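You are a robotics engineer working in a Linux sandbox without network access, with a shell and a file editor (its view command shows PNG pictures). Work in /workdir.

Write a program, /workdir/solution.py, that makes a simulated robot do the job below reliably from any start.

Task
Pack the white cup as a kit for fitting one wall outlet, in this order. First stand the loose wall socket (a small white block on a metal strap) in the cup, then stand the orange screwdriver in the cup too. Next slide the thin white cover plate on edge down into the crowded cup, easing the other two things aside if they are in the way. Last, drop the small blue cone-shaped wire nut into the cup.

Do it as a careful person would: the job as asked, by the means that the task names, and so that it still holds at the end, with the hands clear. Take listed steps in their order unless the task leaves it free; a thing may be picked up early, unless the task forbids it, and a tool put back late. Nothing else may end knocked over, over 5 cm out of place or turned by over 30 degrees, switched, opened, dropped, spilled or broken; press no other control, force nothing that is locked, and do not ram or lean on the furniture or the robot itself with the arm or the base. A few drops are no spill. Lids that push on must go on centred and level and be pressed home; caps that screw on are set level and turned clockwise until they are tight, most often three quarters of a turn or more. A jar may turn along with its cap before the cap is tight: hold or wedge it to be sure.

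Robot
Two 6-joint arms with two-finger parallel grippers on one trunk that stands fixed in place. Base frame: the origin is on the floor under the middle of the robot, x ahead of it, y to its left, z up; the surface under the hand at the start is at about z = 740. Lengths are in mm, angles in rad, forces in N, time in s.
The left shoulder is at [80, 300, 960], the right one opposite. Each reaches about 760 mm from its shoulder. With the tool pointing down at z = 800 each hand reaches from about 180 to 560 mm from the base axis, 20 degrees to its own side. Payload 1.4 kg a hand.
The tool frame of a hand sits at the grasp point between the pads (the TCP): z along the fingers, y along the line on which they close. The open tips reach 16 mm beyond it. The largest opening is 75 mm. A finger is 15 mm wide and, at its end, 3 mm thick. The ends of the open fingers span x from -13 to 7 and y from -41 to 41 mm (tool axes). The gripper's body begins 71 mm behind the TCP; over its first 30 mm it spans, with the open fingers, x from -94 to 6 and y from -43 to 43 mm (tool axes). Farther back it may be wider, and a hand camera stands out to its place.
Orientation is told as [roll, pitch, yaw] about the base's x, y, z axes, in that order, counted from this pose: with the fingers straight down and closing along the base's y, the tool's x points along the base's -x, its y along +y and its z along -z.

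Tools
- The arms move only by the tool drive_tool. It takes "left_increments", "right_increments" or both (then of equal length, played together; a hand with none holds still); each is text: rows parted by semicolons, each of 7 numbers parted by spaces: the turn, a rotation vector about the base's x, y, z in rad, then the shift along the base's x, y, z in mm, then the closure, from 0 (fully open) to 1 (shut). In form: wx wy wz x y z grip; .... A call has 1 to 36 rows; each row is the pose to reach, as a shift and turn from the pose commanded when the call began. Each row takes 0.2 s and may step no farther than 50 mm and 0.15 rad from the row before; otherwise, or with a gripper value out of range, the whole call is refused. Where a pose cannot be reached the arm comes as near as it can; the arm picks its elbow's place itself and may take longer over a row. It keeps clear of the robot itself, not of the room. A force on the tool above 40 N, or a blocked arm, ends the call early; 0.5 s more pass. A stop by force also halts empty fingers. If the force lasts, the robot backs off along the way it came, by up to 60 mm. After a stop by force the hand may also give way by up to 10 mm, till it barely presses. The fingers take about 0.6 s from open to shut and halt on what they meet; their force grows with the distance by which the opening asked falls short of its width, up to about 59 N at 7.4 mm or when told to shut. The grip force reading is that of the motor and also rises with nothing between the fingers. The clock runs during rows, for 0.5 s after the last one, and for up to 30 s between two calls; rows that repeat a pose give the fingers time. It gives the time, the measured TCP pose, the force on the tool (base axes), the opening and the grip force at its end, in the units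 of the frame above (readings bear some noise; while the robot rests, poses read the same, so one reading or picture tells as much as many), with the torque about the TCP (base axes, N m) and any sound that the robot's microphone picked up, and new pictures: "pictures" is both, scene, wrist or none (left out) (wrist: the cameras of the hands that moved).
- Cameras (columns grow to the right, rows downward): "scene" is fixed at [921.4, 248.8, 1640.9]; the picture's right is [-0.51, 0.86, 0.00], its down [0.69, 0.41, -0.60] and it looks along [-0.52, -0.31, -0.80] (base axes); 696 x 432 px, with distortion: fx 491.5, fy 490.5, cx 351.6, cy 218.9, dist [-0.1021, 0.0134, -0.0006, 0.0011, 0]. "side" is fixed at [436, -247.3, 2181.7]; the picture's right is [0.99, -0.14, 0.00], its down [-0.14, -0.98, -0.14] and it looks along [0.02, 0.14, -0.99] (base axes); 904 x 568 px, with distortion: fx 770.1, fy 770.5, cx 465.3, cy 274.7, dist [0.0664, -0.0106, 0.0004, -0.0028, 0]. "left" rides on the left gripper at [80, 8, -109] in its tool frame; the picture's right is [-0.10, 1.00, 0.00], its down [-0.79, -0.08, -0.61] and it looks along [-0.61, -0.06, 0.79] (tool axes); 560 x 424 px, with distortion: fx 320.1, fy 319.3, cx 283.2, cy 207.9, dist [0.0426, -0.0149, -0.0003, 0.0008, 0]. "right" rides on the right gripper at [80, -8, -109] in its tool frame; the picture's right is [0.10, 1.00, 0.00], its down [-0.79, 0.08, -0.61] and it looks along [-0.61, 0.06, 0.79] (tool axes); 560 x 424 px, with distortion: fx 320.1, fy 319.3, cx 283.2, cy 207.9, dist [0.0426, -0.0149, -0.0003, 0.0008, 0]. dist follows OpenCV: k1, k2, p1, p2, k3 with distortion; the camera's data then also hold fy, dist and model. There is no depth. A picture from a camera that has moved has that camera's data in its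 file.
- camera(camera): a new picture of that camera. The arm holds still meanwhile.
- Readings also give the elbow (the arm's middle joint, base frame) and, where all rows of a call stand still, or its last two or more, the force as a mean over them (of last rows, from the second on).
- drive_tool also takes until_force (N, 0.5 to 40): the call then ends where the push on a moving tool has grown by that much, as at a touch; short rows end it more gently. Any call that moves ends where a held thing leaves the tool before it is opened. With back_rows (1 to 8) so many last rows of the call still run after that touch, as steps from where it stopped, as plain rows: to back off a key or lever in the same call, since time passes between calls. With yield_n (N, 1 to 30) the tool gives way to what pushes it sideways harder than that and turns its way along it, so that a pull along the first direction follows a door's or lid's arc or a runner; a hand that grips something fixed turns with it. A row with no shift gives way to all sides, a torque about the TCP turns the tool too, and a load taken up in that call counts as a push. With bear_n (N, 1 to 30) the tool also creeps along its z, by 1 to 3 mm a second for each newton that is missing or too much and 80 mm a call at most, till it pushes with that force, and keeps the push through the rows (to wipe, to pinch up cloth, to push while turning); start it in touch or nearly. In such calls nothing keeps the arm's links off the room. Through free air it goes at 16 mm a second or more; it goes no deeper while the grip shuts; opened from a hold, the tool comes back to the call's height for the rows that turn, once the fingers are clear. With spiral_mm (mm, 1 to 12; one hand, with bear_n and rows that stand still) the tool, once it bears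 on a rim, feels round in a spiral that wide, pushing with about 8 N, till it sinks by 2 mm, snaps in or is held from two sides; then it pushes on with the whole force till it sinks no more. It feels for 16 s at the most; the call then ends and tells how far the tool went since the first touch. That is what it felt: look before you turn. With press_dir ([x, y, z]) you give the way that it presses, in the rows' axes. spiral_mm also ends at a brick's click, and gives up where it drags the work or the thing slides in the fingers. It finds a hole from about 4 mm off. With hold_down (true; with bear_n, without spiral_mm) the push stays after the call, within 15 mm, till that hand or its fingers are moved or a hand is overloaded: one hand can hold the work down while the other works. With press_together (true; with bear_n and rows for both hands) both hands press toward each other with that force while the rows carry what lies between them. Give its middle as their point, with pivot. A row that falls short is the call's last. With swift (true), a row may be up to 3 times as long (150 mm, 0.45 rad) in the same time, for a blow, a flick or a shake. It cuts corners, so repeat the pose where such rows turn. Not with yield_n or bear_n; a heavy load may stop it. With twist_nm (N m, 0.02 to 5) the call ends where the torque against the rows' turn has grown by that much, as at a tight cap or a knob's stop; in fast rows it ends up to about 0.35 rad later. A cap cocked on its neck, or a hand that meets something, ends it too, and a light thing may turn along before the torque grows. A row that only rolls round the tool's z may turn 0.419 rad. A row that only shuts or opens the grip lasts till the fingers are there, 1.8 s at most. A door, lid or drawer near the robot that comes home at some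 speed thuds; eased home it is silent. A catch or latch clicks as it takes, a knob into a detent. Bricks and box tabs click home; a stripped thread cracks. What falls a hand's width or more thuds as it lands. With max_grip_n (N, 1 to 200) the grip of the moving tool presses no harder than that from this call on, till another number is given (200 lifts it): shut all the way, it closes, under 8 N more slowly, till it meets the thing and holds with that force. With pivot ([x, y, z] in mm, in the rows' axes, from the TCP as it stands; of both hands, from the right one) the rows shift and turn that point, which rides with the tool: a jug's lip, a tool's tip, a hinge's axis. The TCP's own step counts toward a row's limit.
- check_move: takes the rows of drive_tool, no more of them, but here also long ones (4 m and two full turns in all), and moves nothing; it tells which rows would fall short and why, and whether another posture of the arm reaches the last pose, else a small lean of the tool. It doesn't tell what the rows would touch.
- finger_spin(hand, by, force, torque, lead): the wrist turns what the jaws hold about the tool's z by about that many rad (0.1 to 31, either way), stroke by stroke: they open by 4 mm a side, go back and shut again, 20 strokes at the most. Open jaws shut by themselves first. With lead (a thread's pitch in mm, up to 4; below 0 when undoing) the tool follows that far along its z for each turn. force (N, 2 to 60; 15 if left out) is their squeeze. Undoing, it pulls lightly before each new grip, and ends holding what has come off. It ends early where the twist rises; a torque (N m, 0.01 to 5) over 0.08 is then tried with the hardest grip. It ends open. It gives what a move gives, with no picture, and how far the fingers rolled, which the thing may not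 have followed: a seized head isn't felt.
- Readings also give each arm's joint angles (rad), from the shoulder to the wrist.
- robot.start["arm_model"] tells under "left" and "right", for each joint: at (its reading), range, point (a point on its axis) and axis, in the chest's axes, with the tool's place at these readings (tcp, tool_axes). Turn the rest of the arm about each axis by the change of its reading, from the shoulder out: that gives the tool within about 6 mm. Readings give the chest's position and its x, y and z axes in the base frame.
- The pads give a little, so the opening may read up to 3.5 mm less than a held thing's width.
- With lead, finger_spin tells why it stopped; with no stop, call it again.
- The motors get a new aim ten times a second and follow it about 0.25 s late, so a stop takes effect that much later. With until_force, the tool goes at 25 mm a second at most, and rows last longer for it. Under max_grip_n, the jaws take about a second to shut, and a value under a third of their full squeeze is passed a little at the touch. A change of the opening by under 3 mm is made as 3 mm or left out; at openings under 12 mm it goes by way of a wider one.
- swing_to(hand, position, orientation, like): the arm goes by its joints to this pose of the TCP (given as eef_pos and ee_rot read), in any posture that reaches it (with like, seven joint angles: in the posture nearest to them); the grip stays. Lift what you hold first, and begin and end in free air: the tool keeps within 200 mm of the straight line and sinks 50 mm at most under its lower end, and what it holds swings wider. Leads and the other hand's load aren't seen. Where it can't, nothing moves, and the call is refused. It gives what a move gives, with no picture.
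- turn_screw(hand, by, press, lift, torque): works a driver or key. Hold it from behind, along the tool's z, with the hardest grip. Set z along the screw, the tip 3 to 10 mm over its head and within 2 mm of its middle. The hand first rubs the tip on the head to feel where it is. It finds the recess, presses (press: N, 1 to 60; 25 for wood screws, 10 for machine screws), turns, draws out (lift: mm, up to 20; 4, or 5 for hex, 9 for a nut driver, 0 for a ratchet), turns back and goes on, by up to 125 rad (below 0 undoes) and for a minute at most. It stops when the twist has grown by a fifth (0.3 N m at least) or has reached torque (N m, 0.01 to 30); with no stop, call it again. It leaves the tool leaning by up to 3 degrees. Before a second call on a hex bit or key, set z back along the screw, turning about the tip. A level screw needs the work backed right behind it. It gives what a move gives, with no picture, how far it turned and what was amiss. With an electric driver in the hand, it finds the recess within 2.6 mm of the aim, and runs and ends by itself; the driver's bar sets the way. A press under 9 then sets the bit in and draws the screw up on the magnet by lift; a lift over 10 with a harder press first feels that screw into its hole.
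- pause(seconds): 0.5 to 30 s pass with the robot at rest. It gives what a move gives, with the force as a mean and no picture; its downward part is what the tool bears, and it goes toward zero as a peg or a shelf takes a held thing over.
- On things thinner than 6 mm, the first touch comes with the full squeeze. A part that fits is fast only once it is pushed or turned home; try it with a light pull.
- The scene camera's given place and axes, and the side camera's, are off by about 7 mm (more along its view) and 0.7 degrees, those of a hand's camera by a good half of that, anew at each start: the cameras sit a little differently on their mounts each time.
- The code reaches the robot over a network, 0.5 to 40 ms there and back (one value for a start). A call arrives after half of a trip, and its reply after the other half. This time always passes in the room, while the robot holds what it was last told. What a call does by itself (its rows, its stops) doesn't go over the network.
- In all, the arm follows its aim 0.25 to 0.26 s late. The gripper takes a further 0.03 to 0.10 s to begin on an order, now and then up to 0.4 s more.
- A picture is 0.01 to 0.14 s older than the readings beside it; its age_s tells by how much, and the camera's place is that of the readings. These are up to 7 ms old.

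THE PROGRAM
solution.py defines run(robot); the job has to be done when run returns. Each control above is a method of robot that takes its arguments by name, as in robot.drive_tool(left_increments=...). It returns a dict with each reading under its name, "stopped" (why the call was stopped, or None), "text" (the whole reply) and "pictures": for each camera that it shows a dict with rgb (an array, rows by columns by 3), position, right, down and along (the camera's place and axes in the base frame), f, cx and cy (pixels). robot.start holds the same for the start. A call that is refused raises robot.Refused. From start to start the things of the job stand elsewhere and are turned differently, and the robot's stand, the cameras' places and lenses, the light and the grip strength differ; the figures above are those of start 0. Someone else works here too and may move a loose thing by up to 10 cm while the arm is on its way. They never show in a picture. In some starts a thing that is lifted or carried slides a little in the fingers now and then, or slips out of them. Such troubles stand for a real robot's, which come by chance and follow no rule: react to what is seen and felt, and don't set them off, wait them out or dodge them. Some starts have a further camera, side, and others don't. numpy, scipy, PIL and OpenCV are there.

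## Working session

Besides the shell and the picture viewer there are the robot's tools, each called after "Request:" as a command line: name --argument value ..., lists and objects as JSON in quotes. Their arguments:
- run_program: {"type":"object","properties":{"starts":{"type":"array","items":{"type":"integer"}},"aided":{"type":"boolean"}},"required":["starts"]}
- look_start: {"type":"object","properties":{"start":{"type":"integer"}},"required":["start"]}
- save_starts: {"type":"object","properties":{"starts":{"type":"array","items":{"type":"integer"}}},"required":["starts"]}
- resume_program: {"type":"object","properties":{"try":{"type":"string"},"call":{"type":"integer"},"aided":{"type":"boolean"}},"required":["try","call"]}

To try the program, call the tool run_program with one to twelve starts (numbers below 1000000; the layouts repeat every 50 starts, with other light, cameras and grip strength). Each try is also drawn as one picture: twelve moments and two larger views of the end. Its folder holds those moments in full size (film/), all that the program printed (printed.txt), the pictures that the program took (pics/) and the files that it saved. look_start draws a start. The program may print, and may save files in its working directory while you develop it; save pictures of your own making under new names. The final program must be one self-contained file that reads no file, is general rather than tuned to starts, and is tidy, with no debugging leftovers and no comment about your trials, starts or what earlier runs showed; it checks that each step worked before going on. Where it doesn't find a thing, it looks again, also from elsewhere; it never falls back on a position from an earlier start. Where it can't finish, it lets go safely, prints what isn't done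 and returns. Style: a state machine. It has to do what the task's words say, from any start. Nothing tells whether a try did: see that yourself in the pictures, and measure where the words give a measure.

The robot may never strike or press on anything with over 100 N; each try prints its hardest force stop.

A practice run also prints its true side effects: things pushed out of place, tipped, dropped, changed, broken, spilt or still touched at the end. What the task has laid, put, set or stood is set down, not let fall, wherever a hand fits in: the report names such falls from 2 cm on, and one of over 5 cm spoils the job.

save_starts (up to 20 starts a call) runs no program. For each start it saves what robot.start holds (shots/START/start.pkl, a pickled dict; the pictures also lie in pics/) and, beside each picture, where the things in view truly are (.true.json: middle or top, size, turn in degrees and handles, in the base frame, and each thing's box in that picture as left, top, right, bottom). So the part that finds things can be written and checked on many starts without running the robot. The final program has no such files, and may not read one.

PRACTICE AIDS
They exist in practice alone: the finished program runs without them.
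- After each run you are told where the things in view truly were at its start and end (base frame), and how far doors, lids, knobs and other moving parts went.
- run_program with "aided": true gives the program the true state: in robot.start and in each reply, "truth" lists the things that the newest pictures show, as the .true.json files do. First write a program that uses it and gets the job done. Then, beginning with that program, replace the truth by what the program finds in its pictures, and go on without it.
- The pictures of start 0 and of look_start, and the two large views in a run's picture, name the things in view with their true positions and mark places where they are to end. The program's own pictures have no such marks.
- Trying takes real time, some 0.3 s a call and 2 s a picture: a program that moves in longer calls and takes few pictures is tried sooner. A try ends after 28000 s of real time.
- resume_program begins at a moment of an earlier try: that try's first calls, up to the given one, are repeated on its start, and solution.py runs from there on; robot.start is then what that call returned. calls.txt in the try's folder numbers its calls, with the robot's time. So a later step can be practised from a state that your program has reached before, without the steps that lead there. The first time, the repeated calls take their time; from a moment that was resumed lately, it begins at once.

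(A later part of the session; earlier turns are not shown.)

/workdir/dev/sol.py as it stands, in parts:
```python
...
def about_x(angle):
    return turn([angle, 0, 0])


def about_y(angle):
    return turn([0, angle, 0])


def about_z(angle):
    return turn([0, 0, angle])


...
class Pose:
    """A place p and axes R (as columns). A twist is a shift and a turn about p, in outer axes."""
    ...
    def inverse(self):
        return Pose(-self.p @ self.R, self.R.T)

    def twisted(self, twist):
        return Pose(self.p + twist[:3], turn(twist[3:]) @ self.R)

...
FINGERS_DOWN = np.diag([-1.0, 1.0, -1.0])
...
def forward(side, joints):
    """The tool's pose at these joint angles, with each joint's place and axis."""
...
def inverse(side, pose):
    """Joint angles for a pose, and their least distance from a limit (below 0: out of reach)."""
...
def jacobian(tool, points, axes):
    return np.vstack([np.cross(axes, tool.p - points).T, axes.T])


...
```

View /workdir/dev/m1.png

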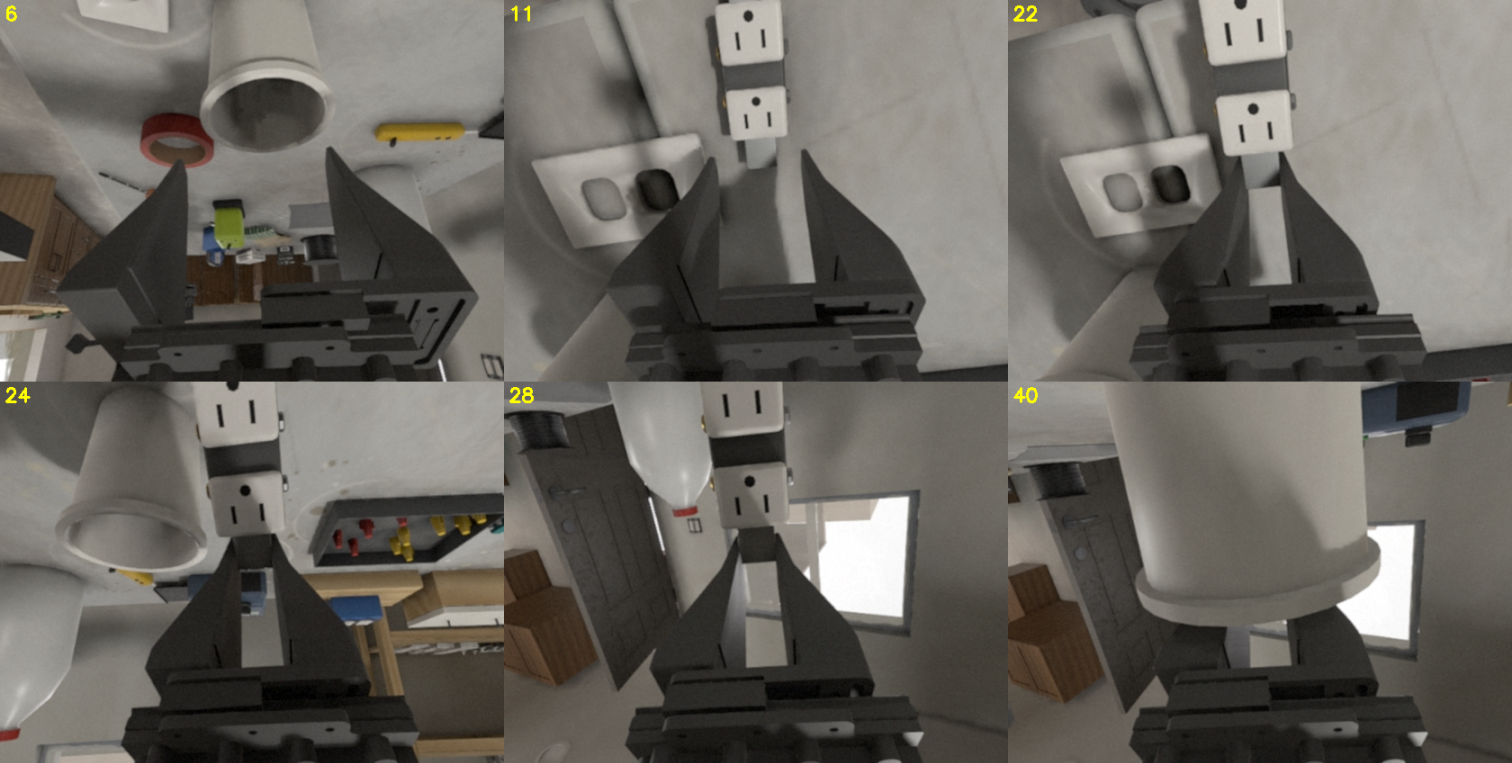

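```bash
cd /workdir; cat > dev/t_kp.py <<'E'
import sys,pickle,time;sys.path.insert(0,'/workdir/dev')
from sol import *
np.set_printoptions(precision=2,suppress=True,linewidth=200)
def rd(r,h):
    a,b,c=r[h+'_ee_rot'];return Pose(r[h+'_eef_pos'],about_z(c)@about_y(b)@about_x(a)@FINGERS_DOWN)
L=pickle.load(open(sys.argv[1]+'/log.pkl','rb'));h='left';aim=rd(L[0][2],h);qp=inverse(h,aim)[0];X=[];Y=[]
for i,(k,kw,r) in enumerate(L):
    if k!='drive_tool' or h+'_increments' not in kw: continue
    rows=[np.array(t.split(),float) for t in kw[h+'_increments'].split(';')];t=rows[-1];a0=aim
    aim=aim.twisted(np.r_[t[3:6],t[:3]]);qa=inverse(h,aim)[0];q=inverse(h,rd(r,h))[0]
    J=jacobian(*forward(h,q));tau=J.T@np.r_[np.array(r[h+'_ft_force'])/1000,r[h+'_moment']]
    X.append(qa-q);Y.append(tau)
    if len(sys.argv)>2: print(i,'lag',np.degrees(qa-q),'moved',np.degrees(q-qp),'tau',tau)
    qp=q
X=np.array(X);Y=np.array(Y)
for j in range(6):
    c=np.polyfit(X[:,j],Y[:,j],1);print(j,'kp',-c[0],'zero at',np.degrees(-c[1]/c[0]),'res',np.std(Y[:,j]-np.polyval(c,X[:,j])))
E
python3 dev/t_kp.py runs/007_start22 1
```

```text
1 lag [ 0.28  0.46  0.14 -0.04 -0.05  0.2 ] moved [ 17.51   7.63   1.9  -11.52  -0.34  20.71] tau [-0.29 -0.56 -0.42 -0.01 -0.12 -0.1 ]
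3 lag [ 0.17 -0.67  0.35  0.05 -0.15 -0.3 ] moved [ 14.44  -5.61  11.05   7.76 -13.6  -77.76] tau [ 0.02 -0.04 -0.94 -0.82  0.02 -0.09]
5 lag [-0.2   0.04  0.51 -0.56  0.44  0.18] moved [-17.48  11.11 -39.43   3.09  37.52   2.02] tau [ 0.34 -0.26 -0.61 -0.46  0.14 -0.02]
7 lag [-0.22  0.74  0.01  0.62 -0.41  0.3 ] moved [ -2.39   8.22   9.01  14.34 -23.65  57.48] tau [ 0.26 -0.32  0.07  0.32  0.2   0.01]
9 lag [-0.33  0.64 -0.4  -0.54 -0.15 -0.37] moved [-0.62  9.25 -7.14 -0.61 -0.05 -0.01] tau [0.37 0.75 1.75 1.38 0.2  0.05]
10 lag [-0.32  0.33  0.04 -0.78 -0.22 -0.57] moved [-0.31  0.89 -0.82 -0.24 -0.05 -0.13] tau [0.19 0.89 2.31 1.88 0.1  0.03]
12 lag [-0.18  0.63  0.31 -0.44 -0.26 -0.35] moved [-0.14  1.8   0.48 -3.25  0.03 -0.12] tau [ 0.31 -0.42  0.28  0.6   0.17  0.07]
13 lag [-0.06  0.25  0.27 -0.08 -0.2  -0.07] moved [-0.02  0.41  0.7  -0.36 -0.19 -0.3 ] tau [0.13 0.21 0.78 0.7  0.11 0.03]
14 lag [ 0.   -0.04  0.36 -0.04 -0.23  0.1 ] moved [ 0.03  0.01 -0.05  0.21  0.07  0.03] tau [ 0.11 -0.12 -0.32 -0.28  0.11  0.05]
15 lag [-0.1  -0.27  0.36  0.08 -0.07  0.11] moved [ 0.18 -0.04  0.06 -0.01 -0.17  0.17] tau [ 0.05 -0.13 -1.05 -1.06 -0.02 -0.11]
16 lag [-0.12 -0.49  0.08  0.13 -0.    0.1 ] moved [-0.03 -0.02  0.31  0.06  0.04  0.07] tau [-0.23  0.23  0.29  0.11 -0.14 -0.1 ]
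17 lag [-0.06  0.62  0.22 -0.38  0.03  0.09] moved [-0.07  0.01  0.11 -0.87 -0.03  0.  ] tau [ 0.01 -0.4  -0.13  0.19 -0.03 -0.07]
18 lag [-0.01  0.82 -0.02 -0.06  0.05  0.12] moved [-0.02  0.52  0.11 -0.69  0.11 -0.02] tau [0.19 1.04 2.64 2.1  0.03 0.03]
19 lag [ 0.04  0.63 -0.04  0.07  0.11  0.11] moved [-0.02  0.38 -0.15  0.06 -0.03  0.03] tau [ 0.14 -0.18 -0.02  0.14  0.04  0.04]
20 lag [-0.04  0.52  0.02  0.01  0.12 -0.02] moved [ 0.08  0.11 -0.05  0.06 -0.01  0.13] tau [ 0.22 -0.41  0.25  0.49  0.11 -0.02]
21 lag [ 0.02 -1.04 -0.48  0.92  0.1   0.06] moved [-0.06 -5.32 -3.14  9.6   0.02 -0.07] tau [-0.42  0.8   0.3  -0.29 -0.23 -0.04]
23 lag [ 0.19  0.41  0.44 -0.68 -0.49  0.25] moved [  6.9  -31.56  33.21 -47.14 -11.83  16.74] tau [ 0.24 -0.68 -0.67 -0.23  0.07  0.01]
25 lag [ 0.06  0.59 -0.01 -1.18  0.02 -0.18] moved [  4.7   -8.18  21.26 -57.46  11.11 -21.25] tau [ 0.17 -0.54 -0.46 -0.17  0.04  0.06]
26 lag [ 0.26  0.37  0.01 -1.73 -0.1  -0.02] moved [-0.15  0.76 -0.05 -0.51  0.14 -0.32] tau [ 0.12 -0.3   0.9   0.43  0.02  0.07]
27 lag [ 0.16  0.3  -0.06 -1.06 -0.04 -0.07] moved [ 0.25 -0.03  0.09 -1.14 -0.14  0.15] tau [-0.28 -0.36 -0.39 -0.12 -0.07 -0.04]
30 lag [ 0.01  0.69 -0.91 -0.87  0.12 -0.07] moved [  0.15  18.41   1.84 -16.96  -0.17   0.  ] tau [-0.27 -0.3   1.25  0.45 -0.12 -0.05]
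31 lag [-0.14  0.55 -0.74 -0.55  0.26 -0.06] moved [-0.02  0.33 -0.84  0.16  0.02 -0.01] tau [-0.05  0.22  1.24  0.44 -0.01 -0.01]
32 lag [-0.17  0.46 -0.64 -0.37  0.4  -0.06] moved [-0.08  0.01 -0.03  0.07 -0.03  0.01] tau [-0.13 -0.37  0.23  0.03 -0.04 -0.02]
33 lag [-0.15  0.41 -0.57 -0.49  0.   -0.09] moved [-0.07 -0.04  0.03  0.33  0.53  0.03] tau [-0.25  0.84  0.46  0.31 -0.09 -0.04]
34 lag [-0.16  0.29 -0.55 -0.4   0.05 -0.12] moved [ 0.    0.06  0.04 -0.12 -0.29  0.  ] tau [ 0.21 -0.21  0.14 -0.01  0.11 -0.  ]
36 lag [-0.1   1.08 -0.37  0.47 -0.11 -0.11] moved [-0.06  1.52 -0.36 -3.    0.16 -0.01] tau [ 0.26 -1.52 -0.41 -0.37  0.07  0.01]
37 lag [-0.03  1.47 -0.12  1.67 -0.26 -0.03] moved [-0.02  0.24 -0.07 -0.35 -0.05 -0.09] tau [ 0.61 -1.04  0.99  0.08  0.12  0.12]
38 lag [-0.19  1.56  0.19  2.91 -0.07 -0.08] moved [ 0.21  0.27 -0.17 -0.34 -0.3   0.1 ] tau [-0.18 -1.95 -0.36 -0.51 -0.04 -0.02]
41 lag [-0.15  1.03  0.2   1.99 -0.14 -0.11] moved [-0.04  0.53 -0.01  0.93  0.07  0.03] tau [-0.2  -1.01  0.19 -0.08 -0.03  0.  ]
0 kp 21.731945070242155 zero at 0.0984053591607636 res 0.2347749372247537
1 kp 38.59747938013878 zero at 0.11155876486022129 res 0.5612701094789334
2 kp 58.10473264096929 zero at 0.2338636375465058 res 0.8037993653840098
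3 kp 11.294223374983527 zero at 0.8672736944871123 res 0.657190916152888
4 kp 10.120700052611276 zero at 0.09242315979494961 res 0.09734083650647031
5 kp 4.234806712757115 zero at -0.10829064939606456 res 0.053417799327746554
```

```bash
cd /workdir; ls; ls dev dev/src runs; wc -l dev/src/*.py dev/*.py; cat dev/src/01_geometry.py
```

```text
dev
pics
runs
shots
solution.py
start0
dev:
__pycache__
back.py
build.py
col.py
edge0.py
fing.pkl
fingfit.py
kin1.py
kin2.py
kin3.py
kinobs.pkl
lay.py
lib.py
m1.png
m2.png
m_cup.png
m_plate.png
m_socket.png
mont.py
objfit.py
objfit2.py
plan0.py
rect.py
show.py
sol.py
src
summ.py
t_drv.py
t_drv2.py
t_find.py
t_kf.py
t_kp.py
truths.py
v1.py
v2.py
v3.py
viz.py
x1.py
x_common.py

dev/src:
01_geometry.py
02_shapes.py
03_vision.py
04_bench.py
05_hand.py
06_plan.py

runs:
003_start0
004_start13
004_start17
004_start2
004_start25
004_start4
004_start7
005_start7
006_start13
007_start22
   177 dev/src/01_geometry.py
   128 dev/src/02_shapes.py
   281 dev/src/03_vision.py
    92 dev/src/04_bench.py
   138 dev/src/05_hand.py
   135 dev/src/06_plan.py
    30 dev/back.py
     6 dev/build.py
    21 dev/col.py
    24 dev/edge0.py
    60 dev/fingfit.py
    37 dev/kin1.py
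    50 dev/kin2.py
    32 dev/kin3.py
     8 dev/lay.py
   115 dev/lib.py
    14 dev/mont.py
    69 dev/objfit.py
    69 dev/objfit2.py
    24 dev/plan0.py
    18 dev/rect.py
    14 dev/show.py
   951 dev/sol.py
    13 dev/summ.py
    25 dev/t_drv.py
    21 dev/t_drv2.py
    20 dev/t_find.py
    41 dev/t_kf.py
    17 dev/t_kp.py
    12 dev/truths.py
     9 dev/v1.py
    12 dev/v2.py
    12 dev/v3.py
    36 dev/viz.py
    72 dev/x1.py
    29 dev/x_common.py
  2812 total
"""Pack a cup with a wall socket, a screwdriver, a cover plate and a wire nut.

Things are found by fitting their outlines to the camera pictures. Each fit also refines a model
of the arm's own errors, so that the hands go where the things truly are. The left hand packs the
cup; the right hand fetches the screwdriver and hands it over. The socket and the screwdriver are
leant against the cup's far wall, the plate goes down across the middle, and the nut drops into
the near half. The job is a state machine (class Job). Lengths are in mm, angles in rad.
"""
import itertools
import math

import cv2
import numpy as np

TABLE = 740.0
RIM = TABLE + 110.0
FLOOR = TABLE + 4.0
UP = np.array([0.0, 0.0, 1.0])
DEG = math.pi / 180
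SIDES = {'left': 1, 'right': -1}


class Trouble(Exception):
    """A step did not work."""


# ------------------------------------------------------------------------------------ geometry

def turn(vector):
    return cv2.Rodrigues(np.array(vector, float))[0]


def turn_vector(rotation):
    return cv2.Rodrigues(np.array(rotation, float))[0].ravel()


def about_x(angle):
    return turn([angle, 0, 0])


def about_y(angle):
    return turn([0, angle, 0])


def about_z(angle):
    return turn([0, 0, angle])


def norm(vector):
    return float(np.linalg.norm(vector))


def heading(angle):
    return np.array([math.cos(angle), math.sin(angle), 0.0])


def bearing(vector):
    return math.atan2(vector[1], vector[0])


def skew(v):
    return np.array([[0, -v[2], v[1]], [v[2], 0, -v[0]], [-v[1], v[0], 0]])


class Pose:
    """A place p and axes R (as columns). A twist is a shift and a turn about p, in outer axes."""

    def __init__(self, p=(0, 0, 0), R=np.eye(3)):
        self.p = np.array(p, float)
        self.R = np.array(R, float)

    def __matmul__(self, other):
        if isinstance(other, Pose):
            return Pose(self.p + self.R @ other.p, self.R @ other.R)
        return np.asarray(other, float) @ self.R.T + self.p

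    def __add__(self, shift):
        return Pose(self.p + shift, self.R)

    def inverse(self):
        return Pose(-self.p @ self.R, self.R.T)

    def twisted(self, twist):
        return Pose(self.p + twist[:3], turn(twist[3:]) @ self.R)

    def twist_to(self, other):
        return np.r_[other.p - self.p, turn_vector(other.R @ self.R.T)]

    def turned_about(self, point, rotation):
        return Pose(point + rotation @ (self.p - point), rotation @ self.R)


def carry_twist(origin, point):
    """The matrix that restates a twist about origin as one about point."""
    matrix = np.eye(6)
    matrix[:3, 3:] = -skew(point - origin)
    return matrix


FINGERS_DOWN = np.diag([-1.0, 1.0, -1.0])


def tool_axes(yaw, pitch=0.0):
    """Fingers that close level, pitched from straight down toward the heading yaw."""
    return about_z(yaw) @ about_y(-pitch) @ FINGERS_DOWN


# ---------------------------------------------------------------------------------- kinematics

JOINT_RANGE = np.array([[-2.583, 3.019], [-1.536, 2.059], [0.035, 3.054],
                        [-1.536, 1.536], [0.035, 3.107], [-2.059, 2.059]])
UPPER_ARM = 264.0
FOREARM = math.hypot(245, 60)
FOREARM_BEND = math.atan2(60, 245)
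SQUARE_POSTURE = np.array([0, 0, math.pi / 2, 0, math.pi / 2, 0])
SQUARE_AXES = np.array([[0.0, 0, 1], [0, 1, 0], [-1, 0, 0]])


def shoulder(side):
    return np.array([60.0, 300.0 * SIDES[side], 919.0])


def outward(side, point):
    """The heading from an arm's first joint to a point."""
    return bearing(point - shoulder(side))


def forward(side, joints):
    """The tool's pose at these joint angles, with each joint's place and axis."""
    s = SIDES[side]
    points = np.array([[60, 0, 919], [80, 0, 960], [80, 0, 1224], [325, 0, 1284], [399, 0, 1284],
                       [434.3, 0, 1284], [565.3, 0, 1240]]) + [0, 300 * s, 0]
    axes = np.array([[0, 0, -s], [0, 1, 0], [0, 1, 0], [0, 1, 0], [0, 0, -s], [-s, 0, 0]], float)
    tool = SQUARE_AXES
    for i, change in enumerate(joints - SQUARE_POSTURE):
        rotation = turn(axes[i] * change)
        points[i + 1:] = (points[i + 1:] - points[i]) @ rotation.T + points[i]
        axes[i + 1:] = axes[i + 1:] @ rotation.T
        tool = rotation @ tool
    return Pose(points[6], tool), points[:6], axes


def inverse(side, pose):
    """Joint angles for a pose, and their least distance from a limit (below 0: out of reach)."""
    s = SIDES[side]
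    wrist = pose @ [-44, 0, -166.3] - shoulder(side)
    azimuth = bearing(wrist)
    local = about_z(-azimuth) @ pose.R
    pitch = math.atan2(-local[2, 2], local[0, 2])
    yaw = math.asin(max(-1.0, min(1.0, local[1, 2])))
    out = math.hypot(wrist[0], wrist[1]) - 20 - 74 * math.cos(pitch)
    up = wrist[2] - 41 + 74 * math.sin(pitch)
    cosine = (out * out + up * up - UPPER_ARM ** 2 - FOREARM ** 2) / (2 * UPPER_ARM * FOREARM)
    elbow = math.acos(max(-1.0, min(1.0, cosine)))
    lift = math.atan2(up, out) + math.atan2(FOREARM * math.sin(elbow),
                                            UPPER_ARM + FOREARM * math.cos(elbow))
    bend = math.remainder(pitch + lift - elbow - FOREARM_BEND, 2 * math.pi)
    rest = (about_y(pitch) @ about_z(yaw) @ SQUARE_AXES).T @ local
    joints = np.array([-s * azimuth, math.pi / 2 - lift, elbow + FOREARM_BEND, bend,
                       math.pi / 2 - s * yaw, -s * bearing(rest[:, 0])])
    if abs(cosine) > 1:
        return joints, 1 - abs(cosine)
    return joints, min(elbow / 2, (joints - JOINT_RANGE[:, 0]).min(),
                       (JOINT_RANGE[:, 1] - joints).min())


def jacobian(tool, points, axes):
    return np.vstack([np.cross(axes, tool.p - points).T, axes.T])


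def droop(tool, points, axes):
    """How far each joint gives under the arm's weight, up to a common factor."""
    weights = [((points[1] + points[2]) / 2, 1.2), ((points[2] + points[3]) / 2, 1.0),
               (points[4], 0.45), (points[5], 0.35), (tool @ [-20, 0, -70], 0.7)]
    torques = [sum(np.cross(at - points[j], -UP * mass) for at, mass in weights[j - 1:]) @ axes[j]
               for j in range(1, 6)]
    return np.r_[0, torques] * [0, 1, 1, 4, 4, 4] * 0.00981 * DEG
```

```bash
cd /workdir; cat dev/src/02_shapes.py dev/src/03_vision.py
```

```text
# -------------------------------------------------------------------------------------- shapes
# An outline is an array of rows: point (3), tangent (3), sign, plane. The sign tells whether the
# picture's plane is higher to the left of the tangent (1), to its right (-1), or either (0).
# A long thing's x runs along it, toward the end that goes down into the cup.

LIGHT, WARMTH, GREEN = range(3)


def stroke(start, end, count, sign, plane=LIGHT):
    start, end = np.array(start, float), np.array(end, float)
    points = start + np.outer((np.arange(count) + 0.5) / count, end - start)
    tangent = (end - start) / norm(end - start)
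    return np.c_[points, np.tile([*tangent, sign, plane], (count, 1))]


def arc(centre, radius, start, end, count, sign, plane=LIGHT):
    angles = start + (end - start) * (np.arange(count) + 0.5) / count
    cos, sin, zero = np.cos(angles), np.sin(angles), np.zeros(count)
    return np.c_[np.c_[cos, sin, zero] * radius + centre, -sin, cos, zero, zero + sign, zero + plane]


def placed(outline, pose):
    return np.c_[pose @ outline[:, :3], outline[:, 3:6] @ pose.R.T, outline[:, 6:]]


def rounded_box(centre, length, width, radius, sign, spacing):
    parts = []
    for k in range(4):
        a, b = (length / 2, width / 2) if k % 2 == 0 else (width / 2, length / 2)
        side = stroke([a, radius - b, 0], [a, b - radius, 0],
                      max(2, round(2 * (b - radius) / spacing)), sign)
        corner = arc([a - radius, b - radius, 0], radius, 0, math.pi / 2,
                     int(1.5 * radius / spacing), sign)
        parts.append(placed(np.vstack([side, corner]), Pose(centre, about_z(k * math.pi / 2))))
    return np.vstack(parts)


def flanks(low, high, eye, count, sign, plane=LIGHT):
    """Both flanks of a cone about z, given as (z, radius) at its ends, as the eye sees them."""
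    parts = []
    for s in (1, -1):
        angle = bearing(eye) + s * math.acos(min(1.0, low[1] / norm(eye[:2])))
        ends = [heading(angle) * radius + UP * z for z, radius in (low, high)]
        parts.append(stroke(*ends[::s], count, sign, plane))
    return np.vstack(parts)


def collar(z, radius, eye, count, sign, plane=LIGHT):
    """The part of a circle about z that faces the eye; its left is toward +z."""
    return arc(UP * z, radius, bearing(eye) - 1.0, bearing(eye) + 1.0, count, sign, plane)


Z_ALONG_X = Pose(R=about_y(math.pi / 2))
PLATE_EDGES = np.vstack([rounded_box([0, 0, 0.7], 114, 70, 3, 1, 5.5)]
                        + [rounded_box([x, 0, 1.5], 27, 32, 10, -1, 5) for x in (-19.5, 19.5)])
SOCKET_FACES = np.vstack([rounded_box([x, 0, 11.3], 27.7, 32.6, 3, 1, 3.5) for x in (-19.3, 19.3)])
SOCKET_STRAP = np.vstack([stroke([38 * s, y, 7.2], [51 * s, y, 7.2], 3, 0)
                          for s in (1, -1) for y in (9, -9)]
                         + [stroke([x, -8, 7.2], [x, 8, 7.2], 4, 0) for x in (52, -52)])
CUP_RIM = np.vstack([arc([0, 0, 0], 41.2, 0, 2 * math.pi, 40, -1),
                     arc([0, 0, 0], 49.0, 0, 2 * math.pi, 40, 1)])


def plate_outline(eye):
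    return PLATE_EDGES


def socket_outline(eye):
    return np.vstack([SOCKET_FACES, SOCKET_STRAP])


def cup_outline(eye):
    return np.vstack([CUP_RIM, flanks((-100, 40.0), (-25, 43.6), eye, 12, 0)])


def driver_outline(eye):
    eye = Z_ALONG_X.inverse() @ eye
    sight = (eye - [0, 0, -87]) / norm(eye - [0, 0, -87])
    across = np.cross(UP, sight) / norm(np.cross(UP, sight))
    butt = Pose([0, 0, -86.5], np.c_[np.cross(across, sight), across, sight])
    return placed(np.vstack([
        placed(arc([0, 0, 0], 15.8, -0.7, 0.7, 5, 1, WARMTH), butt),
        flanks((-94, 15.2), (-87, 16.4), eye, 2, 1, WARMTH), collar(-86, 16.3, eye, 6, -1, WARMTH),
        flanks((-83, 16.5), (-52, 16.5), eye, 8, -1), flanks((-50, 16.3), (-25, 13.4), eye, 7, -1),
        collar(-22, 13.0, eye, 6, 1, WARMTH), flanks((-18, 12.5), (-2, 12.8), eye, 4, 1, WARMTH),
        flanks((12, 2.8), (85, 2.8), eye, 6, 0), flanks((90, 2.8), (99, 2.6), eye, 3, -1)]),
        Z_ALONG_X)


def finger_outline(opening):
    parts = []
    for s in (1, -1):
        tip, knee, root, inner_tip, inner_root = np.array(
            [[7.5, 1.6, 12.5], [7.8, 6.1, -14], [8, 23, -56], [-4.2, -0.7, 12], [-46, 0.5, -35]]
        ) * [1, s, 1] + [0, s * opening / 2, 0]
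        parts += [stroke(tip, knee, 8, s), stroke(knee, root, 14, s),
                  stroke(inner_tip, inner_root, 14, -s)]
    return np.vstack(parts)


def gripper_hulls(opening):
    """Convex parts that together cover what a hand's camera sees of its own gripper."""
    finger = np.array([[8, 1.6, 14], [8, 6, -14], [8, 25, -56], [8, 25, -70], [-60, 0, -50],
                       [-4, -0.6, 13], [7, -0.2, 14]])
    rail = np.array([[x, y, z] for x, z in ((8, -62), (-50, -56), (8, -100)) for y in (-60, 60)])
    return [rail] + [finger * [1, s, 1] + [0, s * opening / 2, 0] for s in (1, -1)]


class Shape:
    """What is known of a thing: its outline, how it rests, and how much room it takes."""

    def __init__(self, outline, height, half, pattern=None, repeat=None):
        self.outline = outline      # as seen from a point in the thing's own axes
        self.height = height        # of its origin when it rests on the table
        self.half = np.array(half)  # half its length and width, and its top over the table
        self.pattern = pattern      # the level part of the outline, to search by
        self.repeat = repeat        # the turn after which it looks the same


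SHAPES = {
    'cup': Shape(cup_outline, RIM, (49, 49, 110), CUP_RIM, 1e-3),
    'socket': Shape(socket_outline, TABLE + 12.3, (52, 19, 25), SOCKET_FACES, math.pi),
    'plate': Shape(plate_outline, TABLE + 3, (57, 35, 6), PLATE_EDGES, math.pi),
    'screwdriver': Shape(driver_outline, TABLE + 15, (102, 17, 32), repeat=2 * math.pi),
    'nut': Shape(None, TABLE + 11, (12, 12, 25)),
}


# -------------------------------------------------------------------------------------- vision

BENCH = np.array([[200.0, -520.0], [800.0, 700.0]])
CELL = 2.0
FAINT_SLOPE = 0.012
SIZE_DOUBT = 0.006


def sample(image, pixels):
    pixels = np.atleast_2d(pixels).astype(np.float32)
    flat = pixels.reshape(-1, pixels.shape[-2], 2)
    values = cv2.remap(image, flat[..., 0], flat[..., 1], cv2.INTER_LINEAR)
    return values.reshape(pixels.shape[:-1] + image.shape[2:])


def slopes(plane):
    return np.dstack([cv2.Sobel(plane, cv2.CV_32F, 1, 0), cv2.Sobel(plane, cv2.CV_32F, 0, 1)]) / 8


def directions(slope, faint=FAINT_SLOPE):
    return slope / (np.hypot(slope[..., :1], slope[..., 1:]) + np.float32(faint))


def camera_pose(picture):
    u, _, v = np.linalg.svd(np.array([picture['right'], picture['down'], picture['along']]).T)
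    return Pose(picture['position'], u @ v)


class Camera:
    """A camera's lens and pose, and the part of its picture that nothing known hides."""

    def __init__(self, picture, pose):
        self.pose = pose
        self.focal = np.array([picture['f'], picture.get('fy', picture['f'])])
        self.middle = np.array([picture['cx'], picture['cy']])
        self.lens = np.array(picture.get('dist', np.zeros(5)), float)
        self.clear = np.zeros(picture['rgb'].shape[:2], np.float32)
        self.clear[3:-3, 3:-3] = 1

    def project(self, points):
        local = (points - self.pose.p) @ self.pose.R
        depth = np.maximum(local[..., 2], 1.0)
        x, y = np.clip(local[..., 0] / depth, -1.3, 1.3), np.clip(local[..., 1] / depth, -1.3, 1.3)
        k1, k2, p1, p2 = self.lens[:4]
        rr = x * x + y * y
        scale = 1 + k1 * rr + k2 * rr * rr
        return np.stack([x * scale + 2 * p1 * x * y + p2 * (rr + 2 * x * x),
                         y * scale + 2 * p2 * x * y + p1 * (rr + 2 * y * y)],
                        -1) * self.focal + self.middle

    def ray(self, pixel):
        flat = cv2.undistortPoints(((np.array(pixel, float) - self.middle) / self.focal)
                                   .reshape(1, 1, 2), np.eye(3), self.lens).ravel()
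        return self.pose.R @ [*flat, 1]

    def on_level(self, pixel, height):
        ray = self.ray(pixel)
        return self.pose.p + ray * (height - self.pose.p[2]) / min(ray[2], -1e-3)

    def shows(self, points):
        return sample(self.clear, self.project(np.atleast_2d(points))) > 0.9

    def blind(self, points):
        """Leave out the part of the picture that lies behind these points' hull."""
        hull = cv2.convexHull(self.project(points).astype(np.int32))
        cv2.fillConvexPoly(self.clear, hull, 0)
        cv2.polylines(self.clear, [hull], True, 0, 7)


class View(Camera):
    """A picture, as planes of lightness and colour with their slopes."""

    def __init__(self, picture, pose):
        super().__init__(picture, pose)
        logs = np.log(cv2.GaussianBlur(picture['rgb'].astype(np.float32), (0, 0), 0.9) + 12)
        red, green, blue = logs.transpose(2, 0, 1)
        self.planes = np.dstack([logs.mean(2), red - blue, green - (red + blue) / 2])
        self.planes -= np.median(self.planes, axis=(0, 1))
        self.slopes = np.dstack([slopes(self.planes[..., LIGHT]),
                                 slopes(cv2.GaussianBlur(self.planes[..., WARMTH], (0, 0), 0.8))])
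        self.fields = {}

    def edges(self, outline):
        """Where an outline falls in the picture, and the normals to its left."""
        pixels = self.project(outline[:, :3])
        along = self.project(outline[:, :3] + outline[:, 3:6]) - pixels
        along /= np.linalg.norm(along, axis=1, keepdims=True) + 1e-9
        return pixels, np.c_[along[:, 1], -along[:, 0]]

    def agreement(self, outline, pixels, normals, field=None):
        """The picture's slope across an outline, with the sign that the outline expects."""
        slope = sample(self.slopes if field is None else field, pixels)
        slope = np.where(outline[:, 7:8] == LIGHT, slope[..., :2], slope[..., 2:])
        across = (slope * normals).sum(-1)
        return np.where(outline[:, 6] == 0, np.abs(across), across * outline[:, 6])

    def field(self, blur):
        """The slopes, each scaled to nearly unit length unless it is faint."""
        if blur not in self.fields:
            slope = cv2.GaussianBlur(self.slopes, (0, 0), blur) if blur else self.slopes
            faint = FAINT_SLOPE / (1 + blur)
            both = np.dstack([directions(slope[..., :2], faint),
                              directions(slope[..., 2:], 2 * faint)])
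            self.fields[blur] = both * self.clear[..., None]
        return self.fields[blur]


class Sighting:
    """A fitted pose, the covariance of its twist, and how well the picture bears it out."""

    def __init__(self, pose, covariance, score, share):
        self.pose, self.covariance, self.score, self.share = pose, covariance, score, share


def outline_at(view, outline, pose):
    return placed(outline(pose.inverse() @ view.pose.p), pose)


def slide(view, outline, poses, across, along):
    """Of some poses, shifted across and along the line of sight, the one that fits best."""
    sight = poses[0].p - view.pose.p
    steps = max(2, min(10, round(across * view.focal[0] / norm(sight) / 2)))
    axes = [view.pose.R[:, 0] * across, view.pose.R[:, 1] * across, sight / norm(sight) * along]
    grid = np.linspace(-1, 1, 2 * steps + 1)
    shifts = np.array(list(itertools.product(grid, grid, np.linspace(-1, 1, 7)))) @ axes
    scores = []
    for pose in poses:
        rows = outline_at(view, outline, pose)
        pixels = view.project(rows[:, :3] + shifts[:, None])
        signed = view.agreement(rows, pixels, view.edges(rows)[1], view.field(1.3))
        scores.append(signed @ np.where(rows[:, 6] == 0, 0.4, 1))
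    which, where = np.unravel_index(np.argmax(scores), np.shape(scores))
    return poses[which] + shifts[where]


def fit(view, outline, guess, spread, reaches=(5, 4, 3, 2.5, 2, 2)):
    """Draw a pose onto the picture's edges; spread is how far (mm, degrees) it may be off."""
    pose, prior = guess, np.diag((np.array(spread) * [1, 1, 1, DEG, DEG, DEG]) ** -2.0)
    for reach in reaches:
        rows = outline_at(view, outline, pose)
        pixels, normals = view.edges(rows)
        offsets = np.arange(-reach, reach + 0.1, 0.25)
        line = pixels + offsets[:, None, None] * normals
        sideways = normals[:, ::-1] * [1.5, -1.5]
        strength = sum(view.agreement(rows, line + k * sideways, normals) for k in (-1, 0, 1)) / 3
        peaks = np.zeros_like(strength)
        peaks[1:-1] = strength[1:-1] * ((strength[1:-1] >= strength[2:])
                                        & (strength[1:-1] >= strength[:-2]))
        best = (peaks * np.exp(-0.5 * (offsets / reach) ** 2)[:, None]).argmax(0)
        trust = np.clip(peaks[best, np.arange(len(rows))] / 0.02, 0, 1) * view.shows(rows[:, :3])
        trust *= np.where(rows[:, 6] == 0, 0.7, 1) * np.where(rows[:, 7] == LIGHT, 1, 0.7)
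        pull = np.stack([((view.project(rows[:, :3] + axis * 0.1) - pixels) * normals).sum(1) * 10
                         for axis in np.eye(3)], 1)
        design = np.c_[pull, np.cross(rows[:, :3] - pose.p, pull)]
        step = np.zeros(6)
        for soft in (reach, reach / 2, 0.7, 0.7):
            weights = trust ** 2 / (1 + ((offsets[best] - design @ step) / soft) ** 2) / 0.7 ** 2
            information = design.T * weights @ design + prior
            step = np.linalg.solve(information, design.T @ (weights * offsets[best])
                                   - prior @ guess.twist_to(pose))
        pose = pose.twisted(step)
    rows = outline_at(view, outline, pose)
    shown = view.shows(rows[:, :3])
    score = view.agreement(rows, *view.edges(rows), view.field(0)).sum() / max(shown.sum(), 20)
    covariance = np.linalg.inv(information)
    covariance[:3, :3] += np.outer(pose.p - view.pose.p, pose.p - view.pose.p) * SIZE_DOUBT ** 2
    return Sighting(pose, covariance, score, shown.mean())


def bench_grid(window, height):
    xs, ys = (np.arange(window[0][k], window[1][k], CELL) for k in (0, 1))
    return np.dstack([*np.meshgrid(xs, ys), np.full((len(ys), len(xs)), height)])


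def pattern_guesses(view, shape, window, count):
    """Resting poses at which a level pattern best matches the picture, seen from above."""
    height = shape.height + shape.pattern[:, 2].mean()
    margin = shape.half[0] + 10
    grid = bench_grid(window + [[-margin], [margin]], height)
    pixels = view.project(grid)
    clear = cv2.erode(sample(view.clear, pixels), np.ones((3, 3)))
    fineness = view.focal[0] * CELL / max(view.pose.p[2] - height, 60.0)
    light = cv2.GaussianBlur(view.planes[..., LIGHT], (0, 0), max(0.3, fineness / 2))
    field = directions(slopes(cv2.GaussianBlur(sample(light, pixels), (0, 0), 0.7)))
    field = cv2.GaussianBlur(field * clear[..., None], (0, 0), 0.9)
    half = int(margin / CELL)
    best, best_yaw = np.full(clear.shape, -1.0), np.zeros(clear.shape)
    for yaw in np.arange(0, shape.repeat, 7.5 * DEG):
        rows = placed(shape.pattern, Pose(R=about_z(yaw)))
        kernel = np.zeros((2 * half + 1, 2 * half + 1, 2), np.float32)
        cells = np.round(rows[:, :2] / CELL).astype(int) + half
        np.add.at(kernel, (cells[:, 1], cells[:, 0]), np.c_[-rows[:, 4], rows[:, 3]] * rows[:, 6:7])
        score = sum(cv2.filter2D(field[..., k], -1, kernel[..., k]) for k in (0, 1)) / len(rows)
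        best_yaw[score > best] = yaw
        best = np.maximum(best, score)
    best[~inside(grid, window)] = -1
    guesses = []
    for _ in range(count):
        row, column = np.unravel_index(best.argmax(), best.shape)
        guesses.append(Pose([*grid[row, column, :2], shape.height], about_z(best_yaw[row, column])))
        best[max(0, row - 5):row + 6, max(0, column - 5):column + 6] = -1
    return guesses


def inside(points, window):
    return ((points[..., :2] >= window[0]) & (points[..., :2] <= window[1])).all(-1)


COLOURS = {
    'orange': lambda warmth, green: (warmth > 0.5) & (green > -0.2) & (green < 0.04),
    'blue': lambda warmth, green: (warmth < -0.27) & (green < 0.04),
    'red': lambda warmth, green: (warmth > 0.45) & (green < -0.24),
    'green': lambda warmth, green: green > 0.3,
}


def blobs(view, colour, height, window=BENCH):
    """Patches of a colour, each as its place at this height, its area in mm2 and its pixels."""
    mask = COLOURS[colour](view.planes[..., WARMTH], view.planes[..., GREEN]) & (view.clear > 0)
    mask = cv2.morphologyEx(mask.astype(np.uint8), cv2.MORPH_CLOSE, np.ones((3, 3)))
    count, labels, stats, middles = cv2.connectedComponentsWithStats(mask)
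    found = []
    for k in range(1, count):
        place = view.on_level(middles[k], height)
        if stats[k, 4] >= 6 and inside(place, window):
            scale = (place - view.pose.p) @ view.pose.R[:, 2] / view.focal[0]
            found.append((place, stats[k, 4] * scale ** 2, np.argwhere(labels == k)[:, ::-1]))
    return found


def driver_guesses(view, shape, window):
    """Poses that put the screwdriver's neck on an orange patch and its grip on a dark bar."""
    bar = np.array([[[x, y, 0] for x in range(-68, -20, 6)] for y in (0, 26, -26)], float)
    ranked = []
    for neck, area, _ in blobs(view, 'orange', shape.height + 2, window):
        if 60 < area < 1300:
            poses = [Pose([*neck[:2], shape.height], about_z(yaw))
                     for yaw in np.arange(0, 360, 3) * DEG]
            pixels = view.project(np.array([pose @ bar for pose in poses]))
            light, clear = sample(view.planes, pixels)[..., LIGHT], sample(view.clear, pixels)
            contrast = (light[:, 1:] - light[:, :1]) * clear[:, 1:] * clear[:, :1]
            darkness = np.tanh(2 * contrast).mean((1, 2))
            darkness = sum(np.roll(darkness, k) for k in range(-2, 3))
            for _ in range(2):
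                k = darkness.argmax()
                ranked.append((darkness[k], poses[k] @ Pose([8, 0, 0])))
                darkness[np.arange(k - 10, k + 11) % len(poses)] = -9
    return [pose for dark, pose in sorted(ranked, key=lambda item: -item[0])[:5] if dark > 0.5]


def nut_sightings(view, shape, window):
    sightings = []
    for place, area, pixels in blobs(view, 'blue', shape.height, window):
        scale = (place - view.pose.p) @ view.pose.R[:, 2] / view.focal[0]
        extent = 4 * math.sqrt(np.linalg.eigvalsh(np.cov(pixels.T))[1]) * scale
        if 70 < area < 650 and extent < 45:
            score = 0.9 - 0.4 * abs(math.log(area / 280))
            covariance = np.diag([scale + 1, scale + 1, 2, 1, 1, 1]) ** 2
            sightings.append(Sighting(Pose(place), covariance, score, 1.0))
    return sightings


def find(view, name, window=BENCH):
    """Sightings of a thing at rest on the table within a window, the best first."""
    shape = SHAPES[name]
    if name == 'nut':
        sightings = nut_sightings(view, shape, window)
    else:
        guesses = (driver_guesses(view, shape, window) if shape.pattern is None
                   else pattern_guesses(view, shape, window, 4))
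        sightings = []
        for guess in guesses:
            distance = norm(guess.p - view.pose.p)
            yaws = (-8, -4, 0, 4, 8) if shape.pattern is None else (0,)
            guess = slide(view, shape.outline, [Pose(guess.p, about_z(a * DEG) @ guess.R)
                                                for a in yaws], 8, min(25, 0.08 * distance))
            level = fit(view, shape.outline, guess, (10, 10, 5, 1, 1, 6), (5, 4, 3))
            sightings.append(fit(view, shape.outline, level.pose, (15, 15, 15, 5, 5, 5), (3, 2, 2)))
    return sorted((s for s in sightings if s.share > 0.45), key=lambda s: -s.score)
```

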